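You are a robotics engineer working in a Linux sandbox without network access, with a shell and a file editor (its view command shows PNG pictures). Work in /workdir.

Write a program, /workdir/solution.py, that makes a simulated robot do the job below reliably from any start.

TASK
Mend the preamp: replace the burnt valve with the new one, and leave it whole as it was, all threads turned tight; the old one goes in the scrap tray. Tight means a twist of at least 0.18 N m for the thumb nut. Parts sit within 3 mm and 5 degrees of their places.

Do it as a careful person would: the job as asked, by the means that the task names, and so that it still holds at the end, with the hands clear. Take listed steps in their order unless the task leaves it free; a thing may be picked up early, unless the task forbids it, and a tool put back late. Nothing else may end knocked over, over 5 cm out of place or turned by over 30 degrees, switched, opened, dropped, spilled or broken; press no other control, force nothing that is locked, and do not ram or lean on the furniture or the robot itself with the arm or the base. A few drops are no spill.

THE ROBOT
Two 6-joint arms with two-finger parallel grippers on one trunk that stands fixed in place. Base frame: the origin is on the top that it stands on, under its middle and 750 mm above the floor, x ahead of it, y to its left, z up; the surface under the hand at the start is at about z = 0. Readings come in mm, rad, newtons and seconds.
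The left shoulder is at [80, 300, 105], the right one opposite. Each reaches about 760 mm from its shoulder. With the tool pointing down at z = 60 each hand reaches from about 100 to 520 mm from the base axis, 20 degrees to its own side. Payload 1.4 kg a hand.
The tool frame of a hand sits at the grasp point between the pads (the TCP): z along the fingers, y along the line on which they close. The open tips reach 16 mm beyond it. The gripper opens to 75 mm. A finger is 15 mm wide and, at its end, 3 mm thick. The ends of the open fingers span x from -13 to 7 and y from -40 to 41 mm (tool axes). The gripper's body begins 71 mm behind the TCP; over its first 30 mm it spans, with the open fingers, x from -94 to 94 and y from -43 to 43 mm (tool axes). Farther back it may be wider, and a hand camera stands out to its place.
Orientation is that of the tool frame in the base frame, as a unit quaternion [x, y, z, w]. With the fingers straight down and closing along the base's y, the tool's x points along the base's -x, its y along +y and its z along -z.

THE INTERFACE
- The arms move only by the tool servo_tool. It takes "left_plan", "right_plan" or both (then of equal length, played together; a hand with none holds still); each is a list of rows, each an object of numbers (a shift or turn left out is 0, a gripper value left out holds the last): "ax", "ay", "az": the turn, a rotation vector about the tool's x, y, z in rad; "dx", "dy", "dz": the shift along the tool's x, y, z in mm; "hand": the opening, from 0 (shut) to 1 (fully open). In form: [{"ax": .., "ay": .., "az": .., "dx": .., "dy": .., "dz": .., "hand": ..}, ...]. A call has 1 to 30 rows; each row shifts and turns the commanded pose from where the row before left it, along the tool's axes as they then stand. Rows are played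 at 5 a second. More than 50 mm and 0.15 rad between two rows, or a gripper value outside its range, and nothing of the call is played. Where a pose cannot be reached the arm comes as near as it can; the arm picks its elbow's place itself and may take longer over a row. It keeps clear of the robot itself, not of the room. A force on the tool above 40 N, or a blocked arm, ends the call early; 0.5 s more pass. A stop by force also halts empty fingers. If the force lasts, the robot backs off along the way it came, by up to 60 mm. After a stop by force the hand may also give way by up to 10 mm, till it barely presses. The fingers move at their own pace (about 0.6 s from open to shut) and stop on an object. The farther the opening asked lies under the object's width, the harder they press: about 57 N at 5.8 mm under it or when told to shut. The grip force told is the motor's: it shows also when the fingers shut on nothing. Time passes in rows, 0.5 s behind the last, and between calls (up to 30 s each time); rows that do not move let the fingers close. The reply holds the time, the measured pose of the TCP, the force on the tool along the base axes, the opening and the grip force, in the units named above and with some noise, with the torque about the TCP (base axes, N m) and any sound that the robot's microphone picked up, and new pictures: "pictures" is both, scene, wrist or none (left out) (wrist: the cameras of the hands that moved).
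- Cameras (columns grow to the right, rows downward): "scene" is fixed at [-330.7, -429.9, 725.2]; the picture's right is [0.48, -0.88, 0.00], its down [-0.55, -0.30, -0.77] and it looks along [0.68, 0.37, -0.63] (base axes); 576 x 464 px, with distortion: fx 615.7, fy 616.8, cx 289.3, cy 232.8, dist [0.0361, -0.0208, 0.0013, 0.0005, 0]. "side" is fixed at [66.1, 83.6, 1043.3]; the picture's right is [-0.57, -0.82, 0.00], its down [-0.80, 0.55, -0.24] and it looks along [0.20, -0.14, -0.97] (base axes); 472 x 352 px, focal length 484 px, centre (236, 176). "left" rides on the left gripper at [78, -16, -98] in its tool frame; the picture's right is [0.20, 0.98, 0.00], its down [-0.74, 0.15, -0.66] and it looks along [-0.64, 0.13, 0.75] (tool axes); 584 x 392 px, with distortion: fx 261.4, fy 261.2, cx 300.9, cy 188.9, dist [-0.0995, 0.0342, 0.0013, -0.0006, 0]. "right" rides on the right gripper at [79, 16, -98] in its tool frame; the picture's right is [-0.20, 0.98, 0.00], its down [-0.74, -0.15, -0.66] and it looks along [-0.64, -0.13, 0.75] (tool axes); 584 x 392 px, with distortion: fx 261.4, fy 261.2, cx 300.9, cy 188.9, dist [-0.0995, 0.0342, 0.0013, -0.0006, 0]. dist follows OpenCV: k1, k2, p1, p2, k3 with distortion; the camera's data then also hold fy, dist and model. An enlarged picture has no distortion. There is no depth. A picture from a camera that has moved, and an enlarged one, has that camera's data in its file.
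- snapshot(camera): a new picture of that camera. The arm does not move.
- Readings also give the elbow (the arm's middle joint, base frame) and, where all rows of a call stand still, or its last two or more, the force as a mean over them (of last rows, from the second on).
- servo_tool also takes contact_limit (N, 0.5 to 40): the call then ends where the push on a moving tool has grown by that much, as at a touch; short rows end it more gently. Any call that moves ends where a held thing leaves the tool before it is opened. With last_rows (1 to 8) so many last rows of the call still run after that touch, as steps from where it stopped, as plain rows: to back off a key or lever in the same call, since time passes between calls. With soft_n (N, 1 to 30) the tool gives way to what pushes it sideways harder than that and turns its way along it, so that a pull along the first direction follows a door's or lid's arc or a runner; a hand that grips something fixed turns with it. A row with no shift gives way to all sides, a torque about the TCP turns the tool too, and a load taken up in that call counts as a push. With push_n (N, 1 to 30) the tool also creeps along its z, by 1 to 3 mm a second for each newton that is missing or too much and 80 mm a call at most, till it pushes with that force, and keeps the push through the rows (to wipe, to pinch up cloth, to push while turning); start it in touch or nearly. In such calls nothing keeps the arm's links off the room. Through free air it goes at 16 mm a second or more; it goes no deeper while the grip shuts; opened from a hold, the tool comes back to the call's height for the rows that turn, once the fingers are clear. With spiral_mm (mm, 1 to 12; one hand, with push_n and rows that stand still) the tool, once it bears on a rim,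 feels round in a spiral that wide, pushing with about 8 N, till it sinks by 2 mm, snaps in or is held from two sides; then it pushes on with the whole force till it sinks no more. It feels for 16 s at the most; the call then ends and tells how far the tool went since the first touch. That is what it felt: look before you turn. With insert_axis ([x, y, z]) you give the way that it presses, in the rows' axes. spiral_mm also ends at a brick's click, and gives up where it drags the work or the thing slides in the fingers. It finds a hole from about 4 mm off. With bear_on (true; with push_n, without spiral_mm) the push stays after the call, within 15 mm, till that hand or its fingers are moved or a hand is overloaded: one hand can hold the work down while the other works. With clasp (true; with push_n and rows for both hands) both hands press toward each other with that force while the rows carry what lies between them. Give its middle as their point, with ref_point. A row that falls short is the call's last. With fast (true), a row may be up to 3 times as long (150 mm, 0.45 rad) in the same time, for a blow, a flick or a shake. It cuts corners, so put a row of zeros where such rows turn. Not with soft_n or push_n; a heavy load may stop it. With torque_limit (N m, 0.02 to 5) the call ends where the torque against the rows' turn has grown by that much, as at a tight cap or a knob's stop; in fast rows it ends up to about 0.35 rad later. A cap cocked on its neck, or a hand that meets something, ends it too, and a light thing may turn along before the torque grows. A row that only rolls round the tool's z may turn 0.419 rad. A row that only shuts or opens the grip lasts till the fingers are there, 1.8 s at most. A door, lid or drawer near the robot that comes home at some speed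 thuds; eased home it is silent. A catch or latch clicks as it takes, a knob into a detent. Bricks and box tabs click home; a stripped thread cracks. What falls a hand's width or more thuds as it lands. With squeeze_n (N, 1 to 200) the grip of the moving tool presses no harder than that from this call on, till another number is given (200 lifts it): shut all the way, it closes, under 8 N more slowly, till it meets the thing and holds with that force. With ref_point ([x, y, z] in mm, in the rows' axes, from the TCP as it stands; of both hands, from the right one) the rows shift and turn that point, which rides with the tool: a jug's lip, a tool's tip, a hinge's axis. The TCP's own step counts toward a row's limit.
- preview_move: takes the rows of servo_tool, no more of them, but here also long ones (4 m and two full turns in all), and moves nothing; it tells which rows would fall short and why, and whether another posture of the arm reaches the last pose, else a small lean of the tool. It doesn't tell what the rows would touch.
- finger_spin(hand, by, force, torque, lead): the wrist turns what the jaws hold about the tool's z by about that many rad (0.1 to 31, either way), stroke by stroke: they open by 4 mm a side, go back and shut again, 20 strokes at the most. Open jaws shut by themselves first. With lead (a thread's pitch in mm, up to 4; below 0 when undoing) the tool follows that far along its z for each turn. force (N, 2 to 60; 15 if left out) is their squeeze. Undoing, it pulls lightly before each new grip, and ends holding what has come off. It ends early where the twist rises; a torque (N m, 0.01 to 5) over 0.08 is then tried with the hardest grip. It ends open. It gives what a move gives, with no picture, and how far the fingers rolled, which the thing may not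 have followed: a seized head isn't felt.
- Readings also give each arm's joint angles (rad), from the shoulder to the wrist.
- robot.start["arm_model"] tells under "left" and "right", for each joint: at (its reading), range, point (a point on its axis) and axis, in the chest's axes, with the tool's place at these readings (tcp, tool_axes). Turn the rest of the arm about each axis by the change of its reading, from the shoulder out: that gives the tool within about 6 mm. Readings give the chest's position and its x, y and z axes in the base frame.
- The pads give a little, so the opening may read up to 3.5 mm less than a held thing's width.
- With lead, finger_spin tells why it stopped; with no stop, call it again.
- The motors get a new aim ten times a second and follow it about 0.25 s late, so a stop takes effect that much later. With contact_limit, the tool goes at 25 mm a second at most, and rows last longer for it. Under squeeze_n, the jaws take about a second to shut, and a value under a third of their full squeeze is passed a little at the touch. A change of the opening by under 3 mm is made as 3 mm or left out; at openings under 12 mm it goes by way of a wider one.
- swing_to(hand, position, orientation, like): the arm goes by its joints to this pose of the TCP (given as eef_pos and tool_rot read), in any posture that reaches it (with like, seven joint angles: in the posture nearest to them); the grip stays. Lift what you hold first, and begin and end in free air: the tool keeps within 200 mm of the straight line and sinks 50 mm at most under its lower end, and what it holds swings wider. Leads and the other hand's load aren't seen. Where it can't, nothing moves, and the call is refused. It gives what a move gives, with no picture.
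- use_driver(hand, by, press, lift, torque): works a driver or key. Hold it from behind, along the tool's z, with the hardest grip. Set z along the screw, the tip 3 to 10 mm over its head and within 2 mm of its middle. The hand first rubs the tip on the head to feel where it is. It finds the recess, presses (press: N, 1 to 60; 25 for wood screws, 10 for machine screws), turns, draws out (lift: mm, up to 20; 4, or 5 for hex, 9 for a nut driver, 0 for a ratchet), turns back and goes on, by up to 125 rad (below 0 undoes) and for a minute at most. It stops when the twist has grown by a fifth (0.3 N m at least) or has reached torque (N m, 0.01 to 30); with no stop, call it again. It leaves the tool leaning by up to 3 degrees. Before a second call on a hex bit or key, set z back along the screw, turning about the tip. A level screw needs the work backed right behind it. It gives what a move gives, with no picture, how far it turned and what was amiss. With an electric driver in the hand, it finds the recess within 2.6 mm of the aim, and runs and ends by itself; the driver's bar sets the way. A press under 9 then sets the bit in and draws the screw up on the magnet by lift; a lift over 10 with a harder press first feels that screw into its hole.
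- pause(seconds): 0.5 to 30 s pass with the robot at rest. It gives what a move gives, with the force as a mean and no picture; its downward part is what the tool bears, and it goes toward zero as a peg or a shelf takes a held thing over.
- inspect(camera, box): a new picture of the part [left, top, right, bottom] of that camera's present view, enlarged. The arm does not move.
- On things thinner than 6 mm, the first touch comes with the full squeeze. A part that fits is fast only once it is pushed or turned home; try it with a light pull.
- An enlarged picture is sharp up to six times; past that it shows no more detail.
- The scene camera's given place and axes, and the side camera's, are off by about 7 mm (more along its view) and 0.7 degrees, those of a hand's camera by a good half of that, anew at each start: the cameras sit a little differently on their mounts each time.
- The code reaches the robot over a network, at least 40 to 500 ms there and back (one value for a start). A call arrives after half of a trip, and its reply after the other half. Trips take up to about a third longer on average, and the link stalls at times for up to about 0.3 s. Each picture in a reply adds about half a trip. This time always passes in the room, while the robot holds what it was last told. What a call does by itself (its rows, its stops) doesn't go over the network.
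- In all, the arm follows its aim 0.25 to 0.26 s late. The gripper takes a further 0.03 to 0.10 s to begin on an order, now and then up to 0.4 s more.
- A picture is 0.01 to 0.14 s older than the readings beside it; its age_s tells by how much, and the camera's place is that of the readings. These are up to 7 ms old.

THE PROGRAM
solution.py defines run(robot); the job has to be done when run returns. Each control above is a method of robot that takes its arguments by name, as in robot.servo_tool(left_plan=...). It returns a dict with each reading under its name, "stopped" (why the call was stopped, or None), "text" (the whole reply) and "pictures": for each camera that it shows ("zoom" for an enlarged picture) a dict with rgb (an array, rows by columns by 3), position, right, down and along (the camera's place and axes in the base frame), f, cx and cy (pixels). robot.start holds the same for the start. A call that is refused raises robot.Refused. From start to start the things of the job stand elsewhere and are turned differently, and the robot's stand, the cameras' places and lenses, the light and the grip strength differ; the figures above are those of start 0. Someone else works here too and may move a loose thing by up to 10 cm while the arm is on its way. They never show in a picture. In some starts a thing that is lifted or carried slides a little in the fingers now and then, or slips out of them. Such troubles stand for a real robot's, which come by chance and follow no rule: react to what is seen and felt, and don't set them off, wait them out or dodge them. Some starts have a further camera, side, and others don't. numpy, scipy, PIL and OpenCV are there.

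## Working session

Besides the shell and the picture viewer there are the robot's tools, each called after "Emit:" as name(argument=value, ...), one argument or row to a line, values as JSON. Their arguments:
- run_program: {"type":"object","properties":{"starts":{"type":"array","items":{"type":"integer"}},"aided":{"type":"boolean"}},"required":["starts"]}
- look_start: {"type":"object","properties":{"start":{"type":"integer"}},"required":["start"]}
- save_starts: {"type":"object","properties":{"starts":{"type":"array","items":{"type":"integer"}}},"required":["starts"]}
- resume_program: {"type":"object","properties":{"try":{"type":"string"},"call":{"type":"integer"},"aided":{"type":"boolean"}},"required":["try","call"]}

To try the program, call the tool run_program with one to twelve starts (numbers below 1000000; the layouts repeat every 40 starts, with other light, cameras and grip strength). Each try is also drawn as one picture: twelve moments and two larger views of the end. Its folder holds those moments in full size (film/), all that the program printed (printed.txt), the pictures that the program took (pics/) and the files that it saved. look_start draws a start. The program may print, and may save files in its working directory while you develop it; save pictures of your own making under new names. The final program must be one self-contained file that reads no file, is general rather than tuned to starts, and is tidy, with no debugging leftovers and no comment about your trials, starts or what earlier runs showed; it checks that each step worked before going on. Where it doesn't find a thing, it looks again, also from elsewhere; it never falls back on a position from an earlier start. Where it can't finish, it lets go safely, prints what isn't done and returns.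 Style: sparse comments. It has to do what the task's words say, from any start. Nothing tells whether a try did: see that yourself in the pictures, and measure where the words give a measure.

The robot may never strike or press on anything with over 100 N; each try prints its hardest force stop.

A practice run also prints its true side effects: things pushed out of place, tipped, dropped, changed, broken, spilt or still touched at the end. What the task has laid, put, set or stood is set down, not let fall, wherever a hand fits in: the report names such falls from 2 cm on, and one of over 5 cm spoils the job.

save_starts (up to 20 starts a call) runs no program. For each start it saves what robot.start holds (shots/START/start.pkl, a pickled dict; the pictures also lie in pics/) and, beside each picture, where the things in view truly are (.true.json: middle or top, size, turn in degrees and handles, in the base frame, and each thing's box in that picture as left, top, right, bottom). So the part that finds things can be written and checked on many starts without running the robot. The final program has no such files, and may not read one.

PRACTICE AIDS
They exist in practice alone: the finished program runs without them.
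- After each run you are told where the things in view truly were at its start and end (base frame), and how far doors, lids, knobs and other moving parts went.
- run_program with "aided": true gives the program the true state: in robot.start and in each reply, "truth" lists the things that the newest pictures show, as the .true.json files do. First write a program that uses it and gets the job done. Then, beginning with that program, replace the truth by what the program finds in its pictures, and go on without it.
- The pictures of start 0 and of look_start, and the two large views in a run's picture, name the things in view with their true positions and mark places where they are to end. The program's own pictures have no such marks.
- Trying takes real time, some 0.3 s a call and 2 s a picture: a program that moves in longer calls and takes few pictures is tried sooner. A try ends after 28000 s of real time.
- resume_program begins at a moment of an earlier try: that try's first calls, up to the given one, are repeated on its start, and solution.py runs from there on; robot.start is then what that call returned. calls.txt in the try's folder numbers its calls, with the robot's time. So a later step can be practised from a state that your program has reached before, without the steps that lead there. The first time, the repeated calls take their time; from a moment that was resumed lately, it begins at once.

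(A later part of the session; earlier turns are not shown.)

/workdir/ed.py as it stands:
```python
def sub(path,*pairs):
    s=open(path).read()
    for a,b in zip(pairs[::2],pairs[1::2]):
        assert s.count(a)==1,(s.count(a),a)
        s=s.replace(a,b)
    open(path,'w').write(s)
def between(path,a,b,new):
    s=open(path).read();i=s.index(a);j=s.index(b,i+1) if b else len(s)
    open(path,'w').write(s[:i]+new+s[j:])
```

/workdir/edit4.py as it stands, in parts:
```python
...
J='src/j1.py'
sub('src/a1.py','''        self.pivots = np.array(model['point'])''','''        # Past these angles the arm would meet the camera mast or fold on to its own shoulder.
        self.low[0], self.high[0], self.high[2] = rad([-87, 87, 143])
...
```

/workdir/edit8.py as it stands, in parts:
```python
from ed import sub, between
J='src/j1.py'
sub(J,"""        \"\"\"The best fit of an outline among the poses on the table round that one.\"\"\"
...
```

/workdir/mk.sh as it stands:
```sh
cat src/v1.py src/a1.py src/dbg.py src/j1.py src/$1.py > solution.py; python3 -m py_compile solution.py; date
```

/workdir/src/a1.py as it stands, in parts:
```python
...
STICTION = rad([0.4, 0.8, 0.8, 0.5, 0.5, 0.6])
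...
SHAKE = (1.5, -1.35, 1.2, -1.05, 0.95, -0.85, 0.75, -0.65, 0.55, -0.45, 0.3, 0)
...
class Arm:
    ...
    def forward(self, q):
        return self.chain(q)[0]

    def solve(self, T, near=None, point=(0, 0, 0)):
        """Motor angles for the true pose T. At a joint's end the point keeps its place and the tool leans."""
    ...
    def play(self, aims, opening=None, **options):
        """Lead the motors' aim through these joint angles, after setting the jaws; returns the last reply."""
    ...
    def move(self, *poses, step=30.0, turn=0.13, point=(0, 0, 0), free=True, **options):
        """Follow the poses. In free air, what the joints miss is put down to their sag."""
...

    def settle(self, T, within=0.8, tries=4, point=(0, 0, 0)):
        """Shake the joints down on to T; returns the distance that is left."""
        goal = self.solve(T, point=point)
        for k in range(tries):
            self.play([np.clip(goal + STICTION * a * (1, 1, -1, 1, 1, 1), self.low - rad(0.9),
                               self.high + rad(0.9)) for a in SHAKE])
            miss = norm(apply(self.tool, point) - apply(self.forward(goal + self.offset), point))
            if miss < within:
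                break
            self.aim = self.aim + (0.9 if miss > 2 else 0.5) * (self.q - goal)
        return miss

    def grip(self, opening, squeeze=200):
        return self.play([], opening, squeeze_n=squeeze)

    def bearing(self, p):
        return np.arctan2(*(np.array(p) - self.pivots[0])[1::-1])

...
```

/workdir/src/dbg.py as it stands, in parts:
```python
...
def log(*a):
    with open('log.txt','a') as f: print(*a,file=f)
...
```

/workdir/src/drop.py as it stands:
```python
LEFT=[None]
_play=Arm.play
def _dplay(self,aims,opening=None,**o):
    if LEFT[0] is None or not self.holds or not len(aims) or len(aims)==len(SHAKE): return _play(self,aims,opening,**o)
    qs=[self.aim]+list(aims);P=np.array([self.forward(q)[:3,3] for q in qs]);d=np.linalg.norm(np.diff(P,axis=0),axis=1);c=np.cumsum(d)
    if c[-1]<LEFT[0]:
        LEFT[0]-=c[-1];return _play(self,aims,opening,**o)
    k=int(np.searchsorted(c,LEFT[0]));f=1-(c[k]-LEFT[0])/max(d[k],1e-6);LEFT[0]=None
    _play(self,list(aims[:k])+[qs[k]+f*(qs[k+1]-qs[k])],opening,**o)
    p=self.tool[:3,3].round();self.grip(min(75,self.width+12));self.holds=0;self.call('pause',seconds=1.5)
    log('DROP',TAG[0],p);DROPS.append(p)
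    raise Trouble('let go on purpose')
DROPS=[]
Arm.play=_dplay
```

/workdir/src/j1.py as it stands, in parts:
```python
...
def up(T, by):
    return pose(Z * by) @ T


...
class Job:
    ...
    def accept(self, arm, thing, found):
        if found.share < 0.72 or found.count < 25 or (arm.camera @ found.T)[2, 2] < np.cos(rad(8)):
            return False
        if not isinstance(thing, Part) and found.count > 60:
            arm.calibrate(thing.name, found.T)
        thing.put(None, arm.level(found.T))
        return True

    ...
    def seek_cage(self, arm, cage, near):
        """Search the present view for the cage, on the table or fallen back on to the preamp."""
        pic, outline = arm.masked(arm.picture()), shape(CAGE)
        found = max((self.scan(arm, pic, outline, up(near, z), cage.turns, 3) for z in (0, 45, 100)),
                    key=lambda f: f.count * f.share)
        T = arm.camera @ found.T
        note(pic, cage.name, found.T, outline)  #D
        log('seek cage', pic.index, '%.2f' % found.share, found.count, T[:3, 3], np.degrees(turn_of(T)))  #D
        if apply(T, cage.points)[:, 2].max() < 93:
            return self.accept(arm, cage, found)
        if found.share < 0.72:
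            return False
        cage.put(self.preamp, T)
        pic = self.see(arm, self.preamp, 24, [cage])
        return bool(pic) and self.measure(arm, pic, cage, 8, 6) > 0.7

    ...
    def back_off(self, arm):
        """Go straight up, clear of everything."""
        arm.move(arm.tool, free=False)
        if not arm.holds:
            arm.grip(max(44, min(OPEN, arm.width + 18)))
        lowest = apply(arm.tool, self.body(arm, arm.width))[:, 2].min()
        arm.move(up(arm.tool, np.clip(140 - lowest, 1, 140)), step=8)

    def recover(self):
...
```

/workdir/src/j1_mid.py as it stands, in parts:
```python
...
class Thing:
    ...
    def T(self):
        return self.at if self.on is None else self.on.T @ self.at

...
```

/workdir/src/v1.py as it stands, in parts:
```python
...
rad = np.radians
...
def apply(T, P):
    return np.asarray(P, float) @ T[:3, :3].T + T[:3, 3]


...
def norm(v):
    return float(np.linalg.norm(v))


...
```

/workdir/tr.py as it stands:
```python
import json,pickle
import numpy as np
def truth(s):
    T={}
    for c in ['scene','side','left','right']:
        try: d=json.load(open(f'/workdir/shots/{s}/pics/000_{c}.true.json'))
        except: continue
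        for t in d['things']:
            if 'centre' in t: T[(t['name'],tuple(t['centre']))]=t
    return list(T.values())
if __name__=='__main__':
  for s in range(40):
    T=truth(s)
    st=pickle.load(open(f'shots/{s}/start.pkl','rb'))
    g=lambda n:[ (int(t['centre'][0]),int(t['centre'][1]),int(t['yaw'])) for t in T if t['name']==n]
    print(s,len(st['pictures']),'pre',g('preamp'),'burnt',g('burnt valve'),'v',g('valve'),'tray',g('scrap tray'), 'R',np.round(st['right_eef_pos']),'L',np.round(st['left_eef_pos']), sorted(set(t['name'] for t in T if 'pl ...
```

Emit:
run_program(
  starts=[5,104,105,108,110,113,115,118],
  aided=true,
)

```text
start 5: the program ran to its end; ended at 388 s after 178 calls; force stops 0; side effects: none; picture: runs/024_start5/film.png
truly, at the start (base frame, mm): preamp middle [227.0, -157.0, 64.0], turned -87.0 degrees; valve cage middle [225.0, -117.0, 75.0], turned -87.0 degrees; valve middle [285.0, 207.0, 42.0], turned -66.0 degrees; thumb nut middle [222.0, -56.0, 121.0], turned -87.0 degrees; thumb nut middle [228.0, -178.0, 121.0], turned -87.0 degrees; scrap tray inside top [300.0, -368.0, 4.0], turned -90.0 degrees; green plug middle [452.0, 309.0, 7.0], turned -90.0 degrees; red lead middle [334.0, 329.0, 4.0]; green plug middle [452.0, 349.0, 7.0], turned -90.0 degrees; blue lead middle [334.0, 389.0, 4.0]; valve holder middle [285.0, 207.0, 10.0], turned -66.0 degrees; red plug middle [242.0, 309.0, 7.0], turned -90.0 degrees; green lead middle [545.0, 329.0, 4.0]; red plug middle [242.0, 349.0, 7.0], turned -90.0 degrees; blue plug middle [242.0, 369.0, 7.0], turned -90.0 degrees; yellow lead middle [334.0, 449.0, 4.0]
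truly, at the end (base frame, mm): preamp middle [227.0, -157.0, 64.0], turned -87.0 degrees; valve cage middle [401.0, -174.0, 39.0], turned -106.0 degrees; valve middle [224.0, -91.0, 73.0], turned -87.0 degrees; valve middle [285.0, 207.0, 42.0], turned -66.0 degrees; thumb nut middle [144.0, 46.0, 8.0], turned 61.0 degrees; thumb nut middle [99.0, -120.0, 8.0], turned -117.0 degrees; burnt valve middle [227.0, -143.0, 73.0], turned -87.0 degrees; red plug middle [242.0, 349.0, 7.0], turned -90.0 degrees; blue plug middle [242.0, 369.0, 7.0], turned -90.0 degrees; red plug middle [242.0, 309.0, 7.0], turned -90.0 degrees; blue plug middle [242.0, 409.0, 7.0], turned -90.0 degrees; red lead middle [334.0, 329.0, 4.0]; blue lead middle [334.0, 389.0, 4.0]; yellow lead middle [334.0, 449.0, 4.0]; valve holder middle [285.0, 207.0, 10.0], turned -66.0 degrees; green plug middle [452.0, 349.0, 7.0], turned -90.0 degrees
STUCK the cage cannot be found
[290, 307] 2

start 104: the program ran to its end; ended at 390 s after 169 calls; force stops 0; side effects: valve cage is still touched; picture: runs/024_start104/film.png
truly, at the start (base frame, mm): preamp middle [247.0, -145.0, 64.0], turned -97.0 degrees; valve cage middle [252.0, -106.0, 75.0], turned -97.0 degrees; valve middle [255.0, -80.0, 73.0], turned -97.0 degrees; valve middle [287.0, 193.0, 42.0], turned -62.0 degrees; thumb nut middle [259.0, -45.0, 121.0], turned -97.0 degrees; thumb nut middle [244.0, -166.0, 121.0], turned -97.0 degrees; burnt valve middle [248.0, -131.0, 73.0], turned -97.0 degrees; scrap tray inside top [310.0, -376.0, 4.0], turned -92.0 degrees; green plug middle [452.0, 309.0, 7.0], turned -90.0 degrees; red lead middle [334.0, 329.0, 4.0]; green plug middle [452.0, 349.0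, 7.0], turned -90.0 degrees; blue lead middle [334.0, 389.0, 4.0]; scrap tray middle [310.0, -376.0, 15.0], turned -92.0 degrees; valve holder middle [287.0, 193.0, 10.0], turned -62.0 degrees; red plug middle [242.0, 309.0, 7.0], turned -90.0 degrees; red plug middle [242.0, 349.0, 7.0], turned -90.0 degrees
truly, at the end (base frame, mm): preamp middle [247.0, -145.0, 64.0], turned -97.0 degrees; valve cage middle [279.0, 8.0, 181.0], turned -24.0 degrees; valve middle [255.0, -80.0, 73.0], turned -97.0 degrees; valve middle [287.0, 193.0, 42.0], turned -62.0 degrees; thumb nut middle [129.0, -72.0, 8.0], turned 53.0 degrees; thumb nut middle [116.0, -119.0, 8.0], turned -128.0 degrees; burnt valve middle [249.0, -131.0, 73.0], turned -97.0 degrees; scrap tray inside top [310.0, -376.0, 4.0], turned -92.0 degrees; red plug middle [242.0, 349.0, 7.0], turned -90.0 degrees; blue plug middle [242.0, 369.0, 7.0], turned -90.0 degrees; red plug middle [242.0, 309.0, 7.0], turned -90.0 degrees; blue plug middle [242.0, 409.0, 7.0], turned -90.0 degrees; red lead middle [334.0, 329.0, 4.0]; yellow plug middle [242.0, 429.0, 7.0], turned -90.0 degrees; blue lead middle [334.0, 389.0, 4.0]; yellow plug middle [242.0, 469.0, 7.0], turned -90.0 degrees
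STUCK the right hand is held up by something
[214] 1

start 105: the program ran to its end; ended at 387 s after 190 calls; force stops 0; side effects: valve cage is still touched; picture: runs/024_start105/film.png
truly, at the start (base frame, mm): preamp middle [273.0, -152.0, 64.0], turned -97.0 degrees; valve cage middle [278.0, -112.0, 75.0], turned -97.0 degrees; valve middle [281.0, -87.0, 73.0], turned -97.0 degrees; valve middle [315.0, 187.0, 42.0], turned -95.0 degrees; thumb nut middle [286.0, -52.0, 121.0], turned -97.0 degrees; thumb nut middle [271.0, -173.0, 121.0], turned -97.0 degrees; burnt valve middle [275.0, -138.0, 73.0], turned -97.0 degrees; scrap tray inside top [272.0, -375.0, 4.0], turned -92.0 degrees; green plug middle [452.0, 309.0, 7.0], turned -90.0 degrees; red lead middle [334.0, 329.0, 4.0]; green plug middle [452.0, 349.0, 7.0], turned -90.0 degrees; blue lead middle [334.0, 389.0, 4.0]; valve holder middle [315.0, 187.0, 10.0], turned -95.0 degrees; red plug middle [242.0, 309.0, 7.0], turned -90.0 degrees; green lead middle [545.0, 329.0, 4.0]; scrap tray middle [272.0, -375.0, 15.0], turned -92.0 degrees
truly, at the end (base frame, mm): preamp middle [273.0, -152.0, 64.0], turned -97.0 degrees; valve cage middle [185.0, 61.0, 39.0], turned -149.0 degrees; valve middle [281.0, -87.0, 73.0], turned -97.0 degrees; valve middle [315.0, 187.0, 42.0], turned -95.0 degrees; thumb nut middle [146.0, -45.0, 8.0], turned -138.0 degrees; thumb nut middle [137.0, -101.0, 8.0], turned -129.0 degrees; burnt valve middle [275.0, -138.0, 73.0], turned -97.0 degrees; scrap tray inside top [272.0, -375.0, 4.0], turned -92.0 degrees; red plug middle [242.0, 349.0, 7.0], turned -90.0 degrees; blue plug middle [242.0, 369.0, 7.0], turned -90.0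 degrees; red plug middle [242.0, 309.0, 7.0], turned -90.0 degrees; blue plug middle [242.0, 409.0, 7.0], turned -90.0 degrees; red lead middle [334.0, 329.0, 4.0]; blue lead middle [334.0, 389.0, 4.0]; yellow plug middle [242.0, 429.0, 7.0], turned -90.0 degrees; valve holder middle [315.0, 187.0, 10.0], turned -95.0 degrees
STUCK the right hand is held up by something
[212, 187] 1

start 108: the program ran to its end; ended at 347 s after 154 calls; force stops 0; side effects: none; picture: runs/024_start108/film.png
truly, at the start (base frame, mm): preamp middle [233.0, -172.0, 64.0], turned -92.0 degrees; valve cage middle [235.0, -132.0, 75.0], turned -92.0 degrees; valve middle [236.0, -106.0, 73.0], turned -92.0 degrees; valve middle [276.0, 159.0, 42.0], turned -104.0 degrees; thumb nut middle [237.0, -71.0, 121.0], turned -92.0 degrees; thumb nut middle [232.0, -193.0, 121.0], turned -92.0 degrees; burnt valve middle [234.0, -158.0, 73.0], turned -92.0 degrees; scrap tray inside top [284.0, -413.0, 4.0], turned -89.0 degrees; red lead middle [334.0, 279.0, 4.0]; green plug middle [452.0, 299.0, 7.0], turned -90.0 degrees; blue lead middle [334.0, 339.0, 4.0]; green plug middle [452.0, 259.0, 7.0], turned -90.0 degrees; yellow lead middle [334.0, 399.0, 4.0]; red plug middle [242.0, 299.0, 7.0], turned -90.0 degrees; blue plug middle [242.0, 319.0, 7.0], turned -90.0 degrees; red plug middle [242.0, 259.0, 7.0], turned -90.0 degrees
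truly, at the end (base frame, mm): preamp middle [233.0, -172.0, 64.0], turned -92.0 degrees; valve cage middle [190.0, 167.0, 28.0], turned -105.0 degrees; valve middle [236.0, -106.0, 73.0], turned -92.0 degrees; valve middle [277.0, 160.0, 42.0], turned -104.0 degrees; thumb nut middle [146.0, 12.0, 8.0], turned -142.0 degrees; thumb nut middle [99.0, -123.0, 8.0], turned -120.0 degrees; burnt valve middle [234.0, -158.0, 73.0], turned -92.0 degrees; scrap tray inside top [284.0, -413.0, 4.0], turned -89.0 degrees; blue plug middle [242.0, 359.0, 7.0], turned -90.0 degrees; blue plug middle [242.0, 319.0, 7.0], turned -90.0 degrees; yellow plug middle [242.0, 379.0, 7.0], turned -90.0 degrees; red plug middle [242.0, 299.0, 7.0], turned -90.0 degrees; yellow plug middle [242.0, 419.0, 7.0], turned -90.0 degrees; red plug middle [242.0, 259.0, 7.0], turned -90.0 degrees; blue lead middle [334.0, 339.0, 4.0]; yellow lead middle [334.0, 399.0, 4.0]
STUCK the cage cannot be found
[315] 1

start 110: the program ran to its end; ended at 546 s after 262 calls; force stops 0; side effects: valve cage is still touched; picture: runs/024_start110/film.png
truly, at the start (base frame, mm): preamp middle [289.0, -138.0, 64.0], turned -102.0 degrees; valve cage middle [298.0, -99.0, 75.0], turned -102.0 degrees; valve middle [303.0, -74.0, 73.0], turned -102.0 degrees; valve middle [283.0, 193.0, 42.0], turned -64.0 degrees; thumb nut middle [310.0, -39.0, 121.0], turned -102.0 degrees; thumb nut middle [285.0, -159.0, 121.0], turned -102.0 degrees; burnt valve middle [292.0, -125.0, 73.0], turned -102.0 degrees; scrap tray inside top [316.0, -365.0, 4.0], turned -92.0 degrees; green plug middle [452.0, 309.0, 7.0], turned -90.0 degrees; red lead middle [334.0, 329.0, 4.0];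 green plug middle [452.0, 349.0, 7.0], turned -90.0 degrees; scrap tray middle [316.0, -365.0, 15.0], turned -92.0 degrees; blue lead middle [334.0, 389.0, 4.0]; red plug middle [242.0, 309.0, 7.0], turned -90.0 degrees; valve holder middle [283.0, 193.0, 10.0], turned -64.0 degrees; green lead middle [545.0, 329.0, 4.0]
truly, at the end (base frame, mm): preamp middle [289.0, -138.0, 64.0], turned -102.0 degrees; valve cage middle [151.0, 87.0, 28.0], turned -107.0 degrees; valve middle [303.0, -74.0, 73.0], turned -102.0 degrees; valve middle [283.0, 193.0, 42.0], turned -64.0 degrees; thumb nut middle [138.0, -40.0, 8.0], turned -153.0 degrees; thumb nut middle [123.0, -105.0, 8.0], turned -135.0 degrees; burnt valve middle [292.0, -125.0, 73.0], turned -102.0 degrees; scrap tray inside top [316.0, -365.0, 4.0], turned -92.0 degrees; red plug middle [242.0, 349.0, 7.0], turned -90.0 degrees; blue plug middle [242.0, 369.0, 7.0], turned -90.0 degrees; red plug middle [242.0, 309.0, 7.0], turned -90.0 degrees; blue plug middle [242.0, 409.0, 7.0], turned -90.0 degrees; yellow plug middle [242.0, 429.0, 7.0], turned -90.0 degrees; red lead middle [334.0, 329.0, 4.0]; blue lead middle [334.0, 389.0, 4.0]; valve holder middle [283.0, 193.0, 10.0], turned -64.0 degrees
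STUCK the right hand is held up by something
[364, 275, 271, 150] 3

start 113: the program ran to its end; ended at 745 s after 338 calls; force stops 0; side effects: none; picture: runs/024_start113/film.png
truly, at the start (base frame, mm): preamp middle [280.0, -143.0, 64.0], turned -73.0 degrees; valve cage middle [268.0, -104.0, 75.0], turned -73.0 degrees; valve middle [271.0, 242.0, 42.0], turned -101.0 degrees; thumb nut middle [250.0, -46.0, 121.0], turned -73.0 degrees; thumb nut middle [286.0, -163.0, 121.0], turned -73.0 degrees; burnt valve middle [276.0, -129.0, 73.0], turned -73.0 degrees; scrap tray inside top [300.0, -368.0, 4.0], turned -90.0 degrees; green plug middle [452.0, 309.0, 7.0], turned -90.0 degrees; red lead middle [334.0, 329.0, 4.0]; green plug middle [452.0, 349.0, 7.0], turned -90.0 degrees; blue lead middle [334.0, 389.0, 4.0]; scrap tray middle [300.0, -368.0, 15.0], turned -90.0 degrees; valve holder middle [271.0, 242.0, 10.0], turned -101.0 degrees; red plug middle [242.0, 309.0, 7.0], turned -90.0 degrees; green lead middle [545.0, 329.0, 4.0]; yellow lead middle [334.0, 449.0, 4.0]
truly, at the end (base frame, mm): preamp middle [280.0, -143.0, 64.0], turned -73.0 degrees; valve cage middle [94.0, -59.0, 39.0], turned -109.0 degrees; valve middle [261.0, -79.0, 73.0], turned -73.0 degrees; valve middle [271.0, 242.0, 42.0], turned -101.0 degrees; thumb nut middle [120.0, -76.0, 8.0], turned 85.0 degrees; thumb nut middle [114.0, -120.0, 8.0], turned -97.0 degrees; burnt valve middle [276.0, -129.0, 73.0], turned -73.0 degrees; scrap tray inside top [300.0, -368.0, 4.0], turned -90.0 degrees; red plug middle [242.0, 349.0, 7.0], turned -90.0 degrees; blue plug middle [242.0, 369.0, 7.0], turned -90.0 degrees; red plug middle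 [242.0, 309.0, 7.0], turned -90.0 degrees; blue plug middle [242.0, 409.0, 7.0], turned -90.0 degrees; red lead middle [334.0, 329.0, 4.0]; yellow plug middle [242.0, 429.0, 7.0], turned -90.0 degrees; blue lead middle [334.0, 389.0, 4.0]; valve holder middle [271.0, 242.0, 10.0], turned -101.0 degrees
STUCK the cage cannot be found
[120, 208, 82, 243] 4

start 115: the program ran to its end; ended at 507 s after 197 calls; force stops 0; side effects: none; picture: runs/024_start115/film.png
truly, at the start (base frame, mm): preamp middle [251.0, -148.0, 64.0], turned -86.0 degrees; valve cage middle [248.0, -108.0, 75.0], turned -86.0 degrees; valve middle [246.0, -82.0, 73.0], turned -86.0 degrees; valve middle [307.0, 187.0, 42.0], turned -80.0 degrees; thumb nut middle [243.0, -47.0, 121.0], turned -86.0 degrees; thumb nut middle [252.0, -169.0, 121.0], turned -86.0 degrees; burnt valve middle [250.0, -134.0, 73.0], turned -86.0 degrees; scrap tray inside top [271.0, -365.0, 4.0], turned -85.0 degrees; green plug middle [452.0, 309.0, 7.0], turned -90.0 degrees; red lead middle [334.0, 329.0, 4.0]; green plug middle [452.0, 349.0, 7.0], turned -90.0 degrees; blue lead middle [334.0, 389.0, 4.0]; valve holder middle [307.0, 188.0, 10.0], turned -80.0 degrees; scrap tray middle [271.0, -365.0, 15.0], turned -85.0 degrees; red plug middle [242.0, 309.0, 7.0], turned -90.0 degrees; green lead middle [545.0, 329.0, 4.0]
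truly, at the end (base frame, mm): preamp middle [251.0, -148.0, 64.0], turned -86.0 degrees; valve cage middle [251.0, -9.0, 87.0], turned -65.0 degrees; valve middle [245.0, -81.0, 75.0], turned -85.0 degrees; valve middle [307.0, 187.0, 42.0], turned -80.0 degrees; thumb nut middle [155.0, 32.0, 8.0], turned -143.0 degrees; thumb nut middle [112.0, -119.0, 8.0], turned -118.0 degrees; burnt valve middle [250.0, -134.0, 73.0], turned -86.0 degrees; scrap tray inside top [271.0, -365.0, 4.0], turned -85.0 degrees; red plug middle [242.0, 349.0, 7.0], turned -90.0 degrees; blue plug middle [242.0, 369.0, 7.0], turned -90.0 degrees; red plug middle [242.0, 309.0, 7.0], turned -90.0 degrees; red lead middle [334.0, 329.0, 4.0]; blue plug middle [242.0, 409.0, 7.0], turned -90.0 degrees; blue lead middle [334.0, 389.0, 4.0]; yellow plug middle [242.0, 429.0, 7.0], turned -90.0 degrees; yellow lead middle [334.0, 449.0, 4.0]
STUCK the hand cannot get at the cage
[164, 360] 1

start 118: the program ran to its end; ended at 566 s after 246 calls; force stops 0; side effects: valve cage is still touched; picture: runs/024_start118/film.png
truly, at the start (base frame, mm): preamp middle [228.0, -141.0, 64.0], turned -88.0 degrees; valve cage middle [227.0, -101.0, 75.0], turned -88.0 degrees; valve middle [226.0, -75.0, 73.0], turned -88.0 degrees; valve middle [278.0, 194.0, 42.0], turned -124.0 degrees; thumb nut middle [225.0, -40.0, 121.0], turned -88.0 degrees; thumb nut middle [229.0, -162.0, 121.0], turned -88.0 degrees; burnt valve middle [228.0, -127.0, 73.0], turned -88.0 degrees; scrap tray inside top [276.0, -368.0, 4.0], turned -86.0 degrees; green plug middle [452.0, 309.0, 7.0], turned -90.0 degrees; red lead middle [334.0, 329.0, 4.0]; green plug middle [452.0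, 349.0, 7.0], turned -90.0 degrees; blue lead middle [334.0, 389.0, 4.0]; scrap tray middle [276.0, -368.0, 15.0], turned -86.0 degrees; red plug middle [242.0, 309.0, 7.0], turned -90.0 degrees; valve holder middle [278.0, 194.0, 10.0], turned -124.0 degrees; green lead middle [545.0, 329.0, 4.0]
truly, at the end (base frame, mm): preamp middle [228.0, -141.0, 64.0], turned -88.0 degrees; valve cage middle [225.0, -104.0, 167.0], turned 92.0 degrees; valve middle [226.0, -75.0, 73.0], turned -88.0 degrees; valve middle [367.0, 245.0, 15.0], turned 127.0 degrees; thumb nut middle [133.0, 27.0, 8.0], turned -141.0 degrees; thumb nut middle [101.0, -122.0, 8.0], turned 80.0 degrees; burnt valve middle [228.0, -127.0, 73.0], turned -88.0 degrees; scrap tray inside top [276.0, -368.0, 4.0], turned -86.0 degrees; red plug middle [242.0, 349.0, 7.0], turned -90.0 degrees; blue plug middle [242.0, 369.0, 7.0], turned -90.0 degrees; red plug middle [242.0, 309.0, 7.0], turned -90.0 degrees; blue plug middle [242.0, 409.0, 7.0], turned -90.0 degrees; yellow plug middle [242.0, 429.0, 7.0], turned -90.0 degrees; red lead middle [334.0, 329.0, 4.0]; blue lead middle [334.0, 389.0, 4.0]; yellow lead middle [334.0, 449.0, 4.0]
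STUCK the cage does not go down over the valves
[174, 192] 2
```

```bash
cd /workdir; cat > cg.sh <<'E'
awk '/CHECK remove_cage0/{f=1} f' runs/$1/log.txt | grep -E "^(${2:-CHECK|DROP|SLIP|TROUBLE|seek|choose|spot|  TRUTH|Trace|measure cage|poor})" | sed -E "s/ off \[.*//; s/ tool in it.*//; s/  +/ /g; s/\('(preamp|valve|burnt valve|thumb nut|scrap tray|valve holder)'[^)]*\),? ?//g; s/\.0\b//g; s/([0-9]\.[0-9]{2})[0-9]+/\1/g; s/Trouble//" | cut -c1-120 | uniq | head -${3:-22}
E
for s in 104 105 110; do echo == $s; sh cg.sh 024_start$s "" 30; done
```

```text
== 104
CHECK remove_cage0 call 119
choose 0 [0. 0. 0.]
spot cage [180. 75.] 42.25 gap 34.50
DROP remove_cage0 [212. -17. 193.]
TROUBLE ('let go on purpose')
SLIP cage [211.52 -15.83 148.65]
 TRUTH [('valve cage', [218, -12, 75], -117, 0), ]
seek cage 28 0.97 138 [213.42 -17.6 36.61] [ 0.29 -0.09 -118.31]
measure cage 29 0.97 139 [-127.83 -44.99 36.93] [ -0.16 -0.04 -19.55]
choose 8 [7.2 0. 0. ]
TROUBLE ('the right hand is held up by something')
 TRUTH [('valve cage', [245, -25, 171], -120, 13), ]
spot cage [165. 60.] 163.74 gap 32.27
TROUBLE ('the right hand is held up by something')
== 105
CHECK remove_cage0 call 116
choose 0 [0. 0. 0.]
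spot cage [165. 75.] 74.36 gap 35.23
DROP remove_cage0 [188. 36. 192.]
TROUBLE ('let go on purpose')
SLIP cage [188.27 39.05 146.92]
 TRUTH [('valve cage', [176, 73, 28], -149, 90), ]
seek cage 28 0.78 151 [172.13 67.21 -14.96] [ 0.87 5.15 -150.4 ]
CHECK refit_cage0 call 138
choose 0 [0. 0. 0.]
TROUBLE ('the right hand is held up by something')
 TRUTH [('valve cage', [180, 66, 28], -149, 90), ]
choose 0 [0. 0. 0.]
TROUBLE ('the right hand is held up by something')
 TRUTH [('valve cage', [181, 65, 28], -149, 90), ]
choose 0 [0. 0. 0.]
TROUBLE ('the right hand is held up by something')
 TRUTH [('valve cage', [191, 51, 28], -149, 90), ]
choose 0 [0. 0. 0.]
TROUBLE ('the right hand is held up by something')
 TRUTH [('valve cage', [191, 51, 28], -149, 90), ]
choose 0 [0. 0. 0.]
poor 0.57 65
TROUBLE ('the right hand is held up by something')
 TRUTH [('valve cage', [191, 51, 28], -149, 90), ]
choose 0 [0. 0. 0.]
TROUBLE ('the right hand is held up by something')
 TRUTH [('valve cage', [191, 51, 28], -149, 90), ]
choose 0 [0. 0. 0.]
TROUBLE ('the right hand is held up by something')
== 110
CHECK remove_cage0 call 117
choose 2 [0. 0. 0.]
spot cage [165. 75.] 74.39 gap 34.44
DROP remove_cage0 [166. 74. 173.]
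TROUBLE ('let go on purpose')
SLIP cage [165.12 75.17 127.82]
 TRUTH [('valve cage', [168, 130, 39], -90, 0), ]
seek cage 28 0.90 184 [180.4 129.06 2.82] [ 0.37 0.33 -89.91]
CHECK refit_cage0 call 140
choose 2 [0. 0. 0.]
seek preamp right 32 0.90 124 [ 304.07 -144.16 0. ] -102.43
DROP refit_cage0 [ 312. -104. 120.]
TROUBLE ('let go on purpose')
SLIP cage [ 311.81 -103.41 75.45]
 TRUTH [('valve cage', [298, -99, 75], -102, 0), ]
seek cage 36 0.99 148 [ 313.64 -106.15 35.03] [ -0.16 -0.64 -101.9 ]
measure cage 37 1.00 147 [-39.64 0.13 35.99] [-0.09 0.04 0.26]
choose 2 [0. 0. 0.]
measure cage 42 1.00 88 [-39.96 0.35 36.18] [-0.1 -0.07 0.36]
CHECK remove_cage1 call 185
choose 2 [0. 0. 0.]
spot cage [165. 75.] 74.39 gap 34.45
DROP remove_cage1 [213. 19. 193.]
TROUBLE ('let go on purpose')
SLIP cage [213.43 21.87 149.04]
 TRUTH [('valve cage', [151, 87, 28], -107, 90), ]
seek cage 49 0.63 116 [173.26 65.58 15.93] [ 3.91 -2.25 -107.21]
seek cage 50 0.77 157 [169.35 78.99 -15.09] [ -3.16 2.28 -106.47]
CHECK refit_cage1 call 210
choose 0 [0. 0. 0.1]
```

```bash
cd /workdir; for s in 5 113 115 118; do echo == $s; sh cg.sh 024_start$s "CHECK|DROP|TROUBLE|seek cage|choose|spot|  TRUTH|Trace|measure cage" 42 | grep -v "on purpose"; done
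```

```text
== 5
CHECK remove_cage0 call 119
choose 0 [0. 0. 0.]
spot cage [210. 90.] 128.95 gap 38.49
DROP remove_cage0 [211. 58. 196.]
 TRUTH [('valve cage', [247, 69, 39], -81, 0), ]
seek cage 28 0.99 138 [244.14 66.68 2.48] [ 0.43 0.19 -80.8 ]
CHECK refit_cage0 call 143
choose 0 [0. 0. 0.]
DROP refit_cage0 [259. -82. 190.]
 TRUTH [('valve cage', [401, -174, 39], -106, 109), ]
seek cage 32 0.59 96 [ 386.23 -167.91 -29.57] [ 5.52 -0.6 -104.18]
seek cage 33 0.43 48 [ 134.21 -149.21 86.85] [ -0.4 -0.87 -87.02]
seek cage 34 0.57 55 [324.36 155.21 37.52] [ 3.6 1.42 -156.06]
seek cage 35 0.58 100 [ 438.2 -172.71 0.32] [ 1.22 -6.17 -107.67]
seek cage 36 0.79 125 [ 437.25 -185.47 -53.84] [ 14.11 -19.88 -104.67]
seek cage 37 0.53 29 [ 81.35 129.72 99.39] [ -0.76 0.15 -88.87]
seek cage 38 0.52 90 [ 467.71 -157.23 -24.43] [ -5.78 10.38 -103.58]
seek cage 39 0.64 90 [ 390.91 -177.3 -2.44] [ -8.26 10.3 -105.79]
seek cage 40 0.37 69 [ 294.13 -129.33 41.18] [ 1.68 0.39 -173.8 ]
== 113
CHECK remove_cage0 call 122
choose 0 [0. 0. 0.]
spot cage [180. 45.] 10.85 gap 33.31
DROP remove_cage0 [ 269. -105. 194.]
 TRUTH [('valve cage', [270, -103, 92], -73, 10), ]
seek cage 29 0.87 137 [ 279.96 -103.51 52.69] [ 8.18 -6.04 -73.45]
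measure cage 30 0.86 136 [-40.58 8.51 53.13] [ 9.55 -0.06 -0.28]
choose 0 [0. 0. 0.]
spot cage [180. 45.] 10.85 gap 33.15
CHECK refit_cage0 call 167
choose 2 [0. 0. 0.]
TROUBLE ('a thing slipped out of the fingers')
 TRUTH [('valve cage', [208, 36, 39], 176, 0), ]
seek cage 42 1.00 169 [212.26 35.34 -0.23] [ -0.08 -0.06 175.52]
choose 0 [0. 0. 0.]
DROP refit_cage0 [213. 34. 85.]
 TRUTH [('valve cage', [207, 40, 39], 178, 0), ]
seek cage 46 1.00 164 [211.74 37.69 1.48] [ -0.61 0.04 177.74]
choose 0 [0. 0. 0.]
TROUBLE ('a thing slipped out of the fingers')
 TRUTH [('valve cage', [212, 42, 39], -180, 0), ]
seek cage 50 1.00 172 [219.57 35.4 -0.15] [ -0.57 0.76 179.64]
choose 0 [0. 0. 0.]
measure cage 63 1.00 80 [-38.91 0.9 36.7 ] [-0.26 -0.12 0.08]
CHECK remove_cage1 call 259
choose 0 [0. 0. 0.]
DROP remove_cage1 [ 274. -106. 162.]
 TRUTH [('valve cage', [268, -104, 75], -73, 0), ]
seek cage 69 0.98 197 [ 272.6 -106.24 35.78] [ -0.1 0.12 -73.35]
measure cage 70 0.98 196 [-40.52 -2.59 37.48] [ 0.68 -0.62 0.06]
choose 2 [0. 0. 0.]
spot cage [150. 60.] 75.99 gap 32.20
CHECK refit_cage1 call 301
choose 2 [0. 0. 0.]
DROP refit_cage1 [183. -74. 193.]
 TRUTH [('valve cage', [94, -59, 39], -109, 108), ]
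seek cage 83 0.55 103 [122.96 -50.72 -5.5 ] [ 5.61 -15.04 -108.15]
seek cage 84 0.55 102 [ 86.91 -56.73 -12.35] [ -3.49 4.13 -108.96]
== 115
CHECK remove_cage0 call 116
choose 0 [0. 0. 0.]
spot cage [210. 90.] 128.94 gap 31.87
DROP remove_cage0 [233. -66. 195.]
 TRUTH [('valve cage', [231, -23, 84], -69, 32), ]
seek cage 28 0.49 91 [254.37 -32.73 76.46] [ -5.34 -17.99 -93.58]
seek cage 29 0.41 78 [238.67 -5.04 -31.02] [ -2.8 0.14 -56.28]
seek cage 30 0.47 56 [271.01 44.75 -19.24] [ 3.94 4.42 -114.73]
seek cage 31 0.52 86 [272.43 47.42 -7.57] [ 4. 11.29 -2.81]
seek cage 32 0.93 40 [ 134.16 -164.04 -0.01] [ 0.05 0.05 -86.43]
CHECK refit_cage0 call 146
choose 0 [21.4 0. 0. ]
TROUBLE ('the hand cannot get at the cage')
 TRUTH [('valve cage', [251, -9, 87], -65, 50), ]
seek cage 33 0.53 62 [237.85 -69.35 38.87] [ 2.09 -3.92 -78.45]
seek cage 34 0.48 58 [ 47.95 -112.96 118.46] [ -7.86 1.8 -52.05]
seek cage 35 0.55 46 [219.34 -47.72 97.37] [ -0.62 1.09 -76.1 ]
seek cage 36 0.46 49 [ 140.58 -207.81 52.26] [ 1.2 -1.44 -86.26]
seek cage 37 0.49 95 [ 233.97 -245.64 3.8 ] [ 6.96 -4.52 -175.92]
seek cage 38 0.31 63 [-15.53 18.14 -18.64] [ -1.28 0.31 -48.53]
seek cage 39 0.48 71 [275.62 39.95 -21.22] [-2.64 4.43 -4.45]
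seek cage 40 0.76 38 [ 112.11 -153.74 37.18] [ -0.11 0.01 -86.37]
measure cage 41 0.74 37 [ -9.6 -131.27 33.63] [-0.7 -0.49 -0.27]
choose 0 [20.2 0. 0. ]
TROUBLE ('the hand cannot get at the cage')
 TRUTH [('valve cage', [251, -9, 87], -65, 50), ]
choose 0 [21. 0. 0.]
TROUBLE ('the hand cannot get at the cage')
 TRUTH [('valve cage', [251, -9, 87], -65, 50), ]
choose 0 [20.5 0. 0. ]
TROUBLE ('the hand cannot get at the cage')
 TRUTH [('valve cage', [251, -9, 87], -65, 50), ]
choose 0 [20.9 0. 0. ]
TROUBLE ('the hand cannot get at the cage')
 TRUTH [('valve cage', [251, -9, 87], -65, 50), ]
choose 0 [20.8 0. 0. ]
TROUBLE ('the hand cannot get at the cage')
 TRUTH [('valve cage', [251, -9, 87], -65, 50), ]
choose 0 [20. 0. 0.]
TROUBLE ('the hand cannot get at the cage')
== 118
CHECK remove_cage0 call 119
choose 0 [0. 0. 0.]
spot cage [195. 105.] 101.55 gap 34.99
DROP remove_cage0 [222. -47. 194.]
 TRUTH [('valve cage', [230, 149, 54], 72, 169), ]
seek cage 28 0.96 125 [237.38 158.16 15.87] [ 11.63 5.61 -107.95]
measure cage 29 0.95 121 [-297.5 16.37 13.6 ] [ 4.57 10.32 -20.69]
choose 0 [0. 0. 0.]
spot cage [165. 105.] 135.45 gap 33.63
CHECK refit_cage0 call 165
choose 0 [0. 0. 0.]
DROP refit_cage0 [180. 71. 195.]
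 TRUTH [('valve cage', [172, 80, 39], 144, 180), ]
seek cage 41 0.95 193 [180.72 85.69 -1.54] [ 0.41 -0.32 -35.63]
choose 0 [0. 0. 0.]
TROUBLE ('the cage does not go down over the valves')
 TRUTH [('valve cage', [225, -101, 180], 92, 178), ]
TROUBLE ('the cage does not go down over the valves')
 TRUTH [('valve cage', [225, -107, 179], 92, 178), ]
TROUBLE ('the cage does not go down over the valves')
 TRUTH [('valve cage', [223, -98, 179], 92, 178), ]
TROUBLE ('the cage does not go down over the valves')
 TRUTH [('valve cage', [227, -103, 181], 92, 179), ]
TROUBLE ('the cage does not go down over the valves')
 TRUTH [('valve cage', [228, -107, 179], 92, 178), ]
TROUBLE ('the cage does not go down over the valves')
```

```bash
cd /workdir; awk '/choose 8/{f=1} f' runs/024_start104/log.txt | cut -c1-210 | grep -v TRUTH | head -32
```

```text
choose 8 [7.2 0.  0. ]
travel right [213.64 -19.3  152.08] height 162 gap 19
  143 right=7 t 330.0 rt 465 [212.5 -19.1 153.3] F [0.6 1.1 1.1] T [0.   0.03 0.04] w 74.7 0.2 lag [ 0.  -0.7  1.  -0.8  0.2  0.3]  
miss 1.7
see preamp right 30 0.85 129 [ 237.03 -150.14    0.  ] -98.79 tool in it [-126.31  -44.65  153.03] off [-0.    0.6   0.6   2.66  4.28 -0.58]
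  145 right=1 t 335.8 rt 478 [210.2 -17.  151.6] F [ 0.8 -0.2  0.4] T [-0.02  0.05  0.04] w 74.7 0.1 lag [-0.1  0.6  0.3 -0.3  0.4  0.5]  
miss 2.1
  146 right=9 t 338.4 rt 480 [207.9 -13.7  92.8] F [-4.   0.9  5.9] T [-0.29 -0.47 -0.12] w 74.3 0.0 lag [-0.7  1.5  1.8 -1.6  1.  -0.7]  
miss 11.3
see preamp right 31 0.73 119 [ 236.03 -152.4    -0.  ] -99.02 tool in it [-131.93  -50.07   93.66] off [-0.    0.5   0.5   2.96  4.19 -0.52]
  148 right=12 t 346.7 rt 496 [205.9 -15.1  90.7] F [-3.6  1.3  3.7] T [-0.2  -0.3  -0.09] w 74.3 0.0 lag [-0.7  1.   0.6 -0.6  0.9 -0.5]  
  149 right=12 t 349.9 rt 498 [205.6 -15.4  88.1] F [-6.9  0.1  7.1] T [-0.27 -0.59 -0.22] w 73.9 0.0 lag [-0.7  0.6  0.4 -0.5  1.  -0.6]  
  150 right=12 t 353.1 rt 501 [206.2 -16.3  88. ] F [-9.4  0.6  9.8] T [-0.42 -0.83 -0.25] w 73.7 0.1 lag [-0.4  0.6  0.4 -0.6  1.2 -0.4]  
  151 right=12 t 356.3 rt 504 [206.3 -16.3  87.6] F [-10.5   2.8  11.9] T [-0.58 -0.93 -0.28] w 73.5 0.2 lag [-0.4  0.5  0.5 -0.7  1.1 -0.6]  
  152 right=1 squee=40 t 357.9 rt 506 [214.6 -19.1  84.5] F [-5.9  1.   9.2] T [-0.27 -0.54 -0.19] w 55.7 40.2 lag [ 0.9 -0.6  0.1  0.3 -1.   0.3]  
in hand cage 32 10 0.87 72 [-1.65  0.49 48.47] axis [-18.44   0.07]
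  154 right=7 t 360.4 rt 510 [214.3 -20.4  85.7] F [-6.2  2.1 -2.2] T [ 0.   -0.19 -0.07] w 55.7 39.9 lag [ 0.5 -2.3 -2.4  2.2 -0.2  0.5]  
in hand cage 33 10 0.82 69 [-1.61  0.37 48.53] axis [-18.44   0.17]
see preamp right 34 0.94 50 [ 238.28 -153.46   -0.  ] -99.09 tool in it [-129.12  -42.81   83.39] off [-0.    0.78  0.74  2.16  4.61 -0.58]
  157 right=13 t 365.6 rt 518 [229.7 -26.1 162.1] F [ 0.5 -0.5 -2.6] T [0.05 0.   0.04] w 55.9 39.8 lag [ 1.1 -1.5 -3.6  2.4 -4.1  0.8]  
miss 29.4
TROUBLE Trouble('the right hand is held up by something')
  158 right=1 t 366.6 rt 519 [232.1 -27.4 157.9] F [-4.5  2.4  7.4] T [-0.17 -0.02 -0.05] w 55.9 40.6 lag [ 0.5 -0.8 -1.3  1.  -0.9  0.4]  
  159 right=5 t 368.3 rt 521 [233.9 -25.8 168.5] F [-3.5 -0.9 -4.6] T [ 0.11  0.12 -0.02] w 55.9 40.2 lag [ 0.4 -1.6 -4.   2.8 -0.6 -0.1]  
miss 26.6
TROUBLE Trouble('the right hand is held up by something')
  160 right=1 t 369.2 rt 522 [233.8 -25.1 157.4] F [-3.9  0.1 -1. ] T [ 0.04  0.12 -0.06] w 55.9 40.5 lag [ 0.2 -1.3 -2.3  1.8 -0.5 -0.2]  
  161 right=6 t 371.2 rt 524 [243.  -27.3 177.9] F [-1.4 -1.9 -3.2] T [ 0.04  0.01 -0.02] w 55.9 39.7 lag [ 0.3 -1.  -4.   3.  -3.2 -0.5]  
miss 24.1
spot cage [165.  60.] 163.74407228164097 gap 32.27311885994952
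travel right [163.56  60.81  78.53] height 189 gap 19
  163 right=21 t 378.9 rt 535 [189.1  45.3  52.5] F [1.5 2.6 3.6] T [ 0.11  0.21 -0.02] w 55.9 40.2 lag [ 2.4 -1.9 -1.7  0.9 -4.3  1. ]  
```

View /workdir/runs/024_start104/film.png

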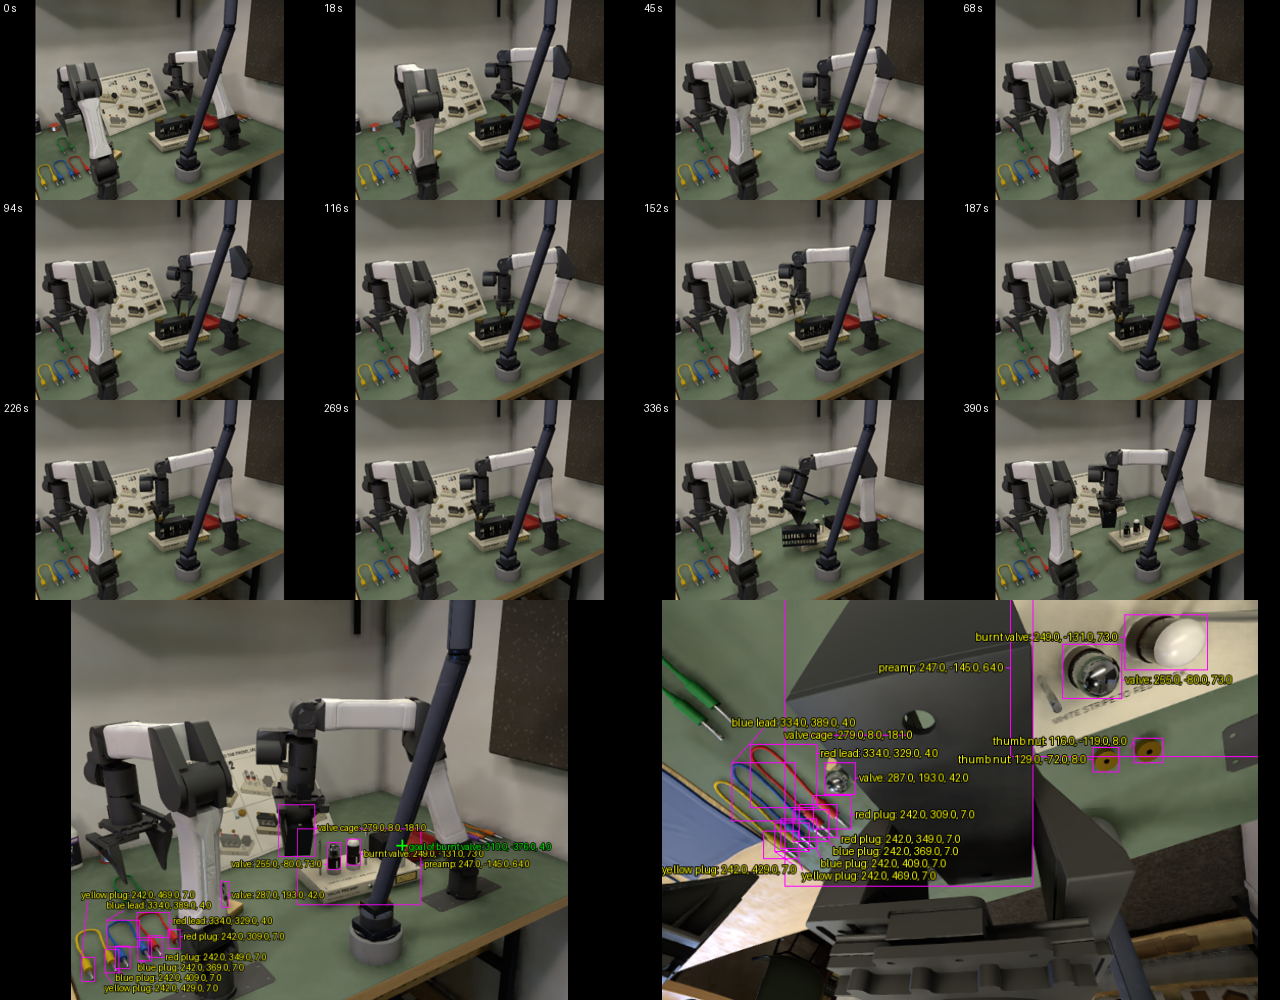

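```bash
cd /workdir; cat > edit9.py <<'E'
from ed import sub, between
J='src/j1.py';A='src/a1.py'
between(A,"    def settle(self","    def grip(self",'''    def settle(self, T, within=0.8, tries=4, point=(0, 0, 0)):
        """Shake the joints down on to T, making up for their sag but not for what stands in the way."""
        goal, before, sag = self.solve(T, point=point), np.inf, 0
        for _ in range(tries):
            self.play([np.clip(goal + STICTION * a * (1, 1, -1, 1, 1, 1), self.low - rad(0.9),
                               self.high + rad(0.9)) for a in SHAKE])
            miss = norm(apply(self.tool, point) - apply(self.forward(goal + self.offset), point))
            log('settle %.1f' % miss)  #D
            if miss < within:
                return
            if miss > max(3, 0.75 * before):
                self.aim = self.aim - sag
                return
            before, sag = miss, (0.9 if miss > 2 else 0.5) * (self.q - goal)
            self.aim = self.aim + sag

''')
sub(J,"""        arm.move(up(arm.tool, np.clip(140 - lowest, 1, 140)), step=8)
""","""        arm.move(up(arm.tool, np.clip(140 - lowest, 10, 140)), step=8, free=False)
        arm.aim = arm.q
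""")
sub(J,"""        if apply(T, cage.points)[:, 2].max() < 93:
            return self.accept(arm, cage, found)
        if found.share < 0.72:
            return False
""","""        if found.share < 0.8 or found.count < 60 or T[2, 3] < -10:
            return False
        if apply(T, cage.points)[:, 2].max() < 93:
            return self.accept(arm, cage, found)
""")
E
python3 edit9.py; grep -n "settle(" src/j1.py
cat src/drop.py > src/e12.py; cat >> src/e12.py <<'E'
PLAN={}
_ck=checkpoint
def checkpoint(job,name):
    _ck(job,name);LEFT[0]=PLAN.get(name)
_run=run
@guarded
def run(robot):
    rng=np.random.default_rng(int(robot.start['right_eef_pos'][0]*1000+robot.start['left_eef_pos'][2]*77)+1)
    PLAN[str(rng.choice(['nut0','nut1','start']))]=rng.uniform(5,120)
    PLAN[str(rng.choice(['cage','open']))]=rng.uniform(20,200)
    PLAN[str(rng.choice(['plugged','caged','tight1']))]=rng.uniform(10,200)
    PLAN.pop('nut1',None)
    if 'plugged' in PLAN: PLAN['plugged']=rng.uniform(10,100)
    PLAN['laid']=PLAN.get('laid')
    print({k:int(v) for k,v in PLAN.items() if v})
    _run(robot)
E
grep -n "checkpoint" src/j1.py
```

```text
433:        arm.settle(thing.T @ grasp, 1.2)
524:            arm.settle(goal @ inv(thing.at), 0.6, 3, thing.at[:3, 3])
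739:        arm.settle(self.over_preamp(102), 2, point=cage.at[:3, 3])
1012:        checkpoint(job, ('start', 'nut0', 'nut1', 'cage', 'open', 'laid', 'plugged', 'caged', 'tight1', 'tight0')[k])  #D
```

```bash
cd /workdir; cat src/drop.py > src/e12.py; cat >> src/e12.py <<'E'
PLAN={}
_ck=checkpoint
def checkpoint(job,name):
    _ck(job,name);LEFT[0]=PLAN.get(name)
_run=run
@guarded
def run(robot):
    rng=np.random.default_rng(int(robot.start['right_eef_pos'][0]*1000+robot.start['left_eef_pos'][2]*77)+1)
    PLAN[str(rng.choice(['nut0','nut1']))]=rng.uniform(5,200)
    PLAN[str(rng.choice(['open','laid']))]=rng.uniform(20,250)
    PLAN[str(rng.choice(['caged','tight1']))]=rng.uniform(10,250)
    if rng.random()<0.4: PLAN[str(rng.choice(['cage','plugged']))]=rng.uniform(10,95)
    print({k:int(v) for k,v in PLAN.items() if v})
    _run(robot)
E
sh mk.sh e7; python3 fake.py 3 | tail -2; sh mk.sh e12
```

```text
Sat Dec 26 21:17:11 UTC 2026
The preamp is mended.
cpu 22 s, robot 560 s
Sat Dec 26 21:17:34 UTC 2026
```

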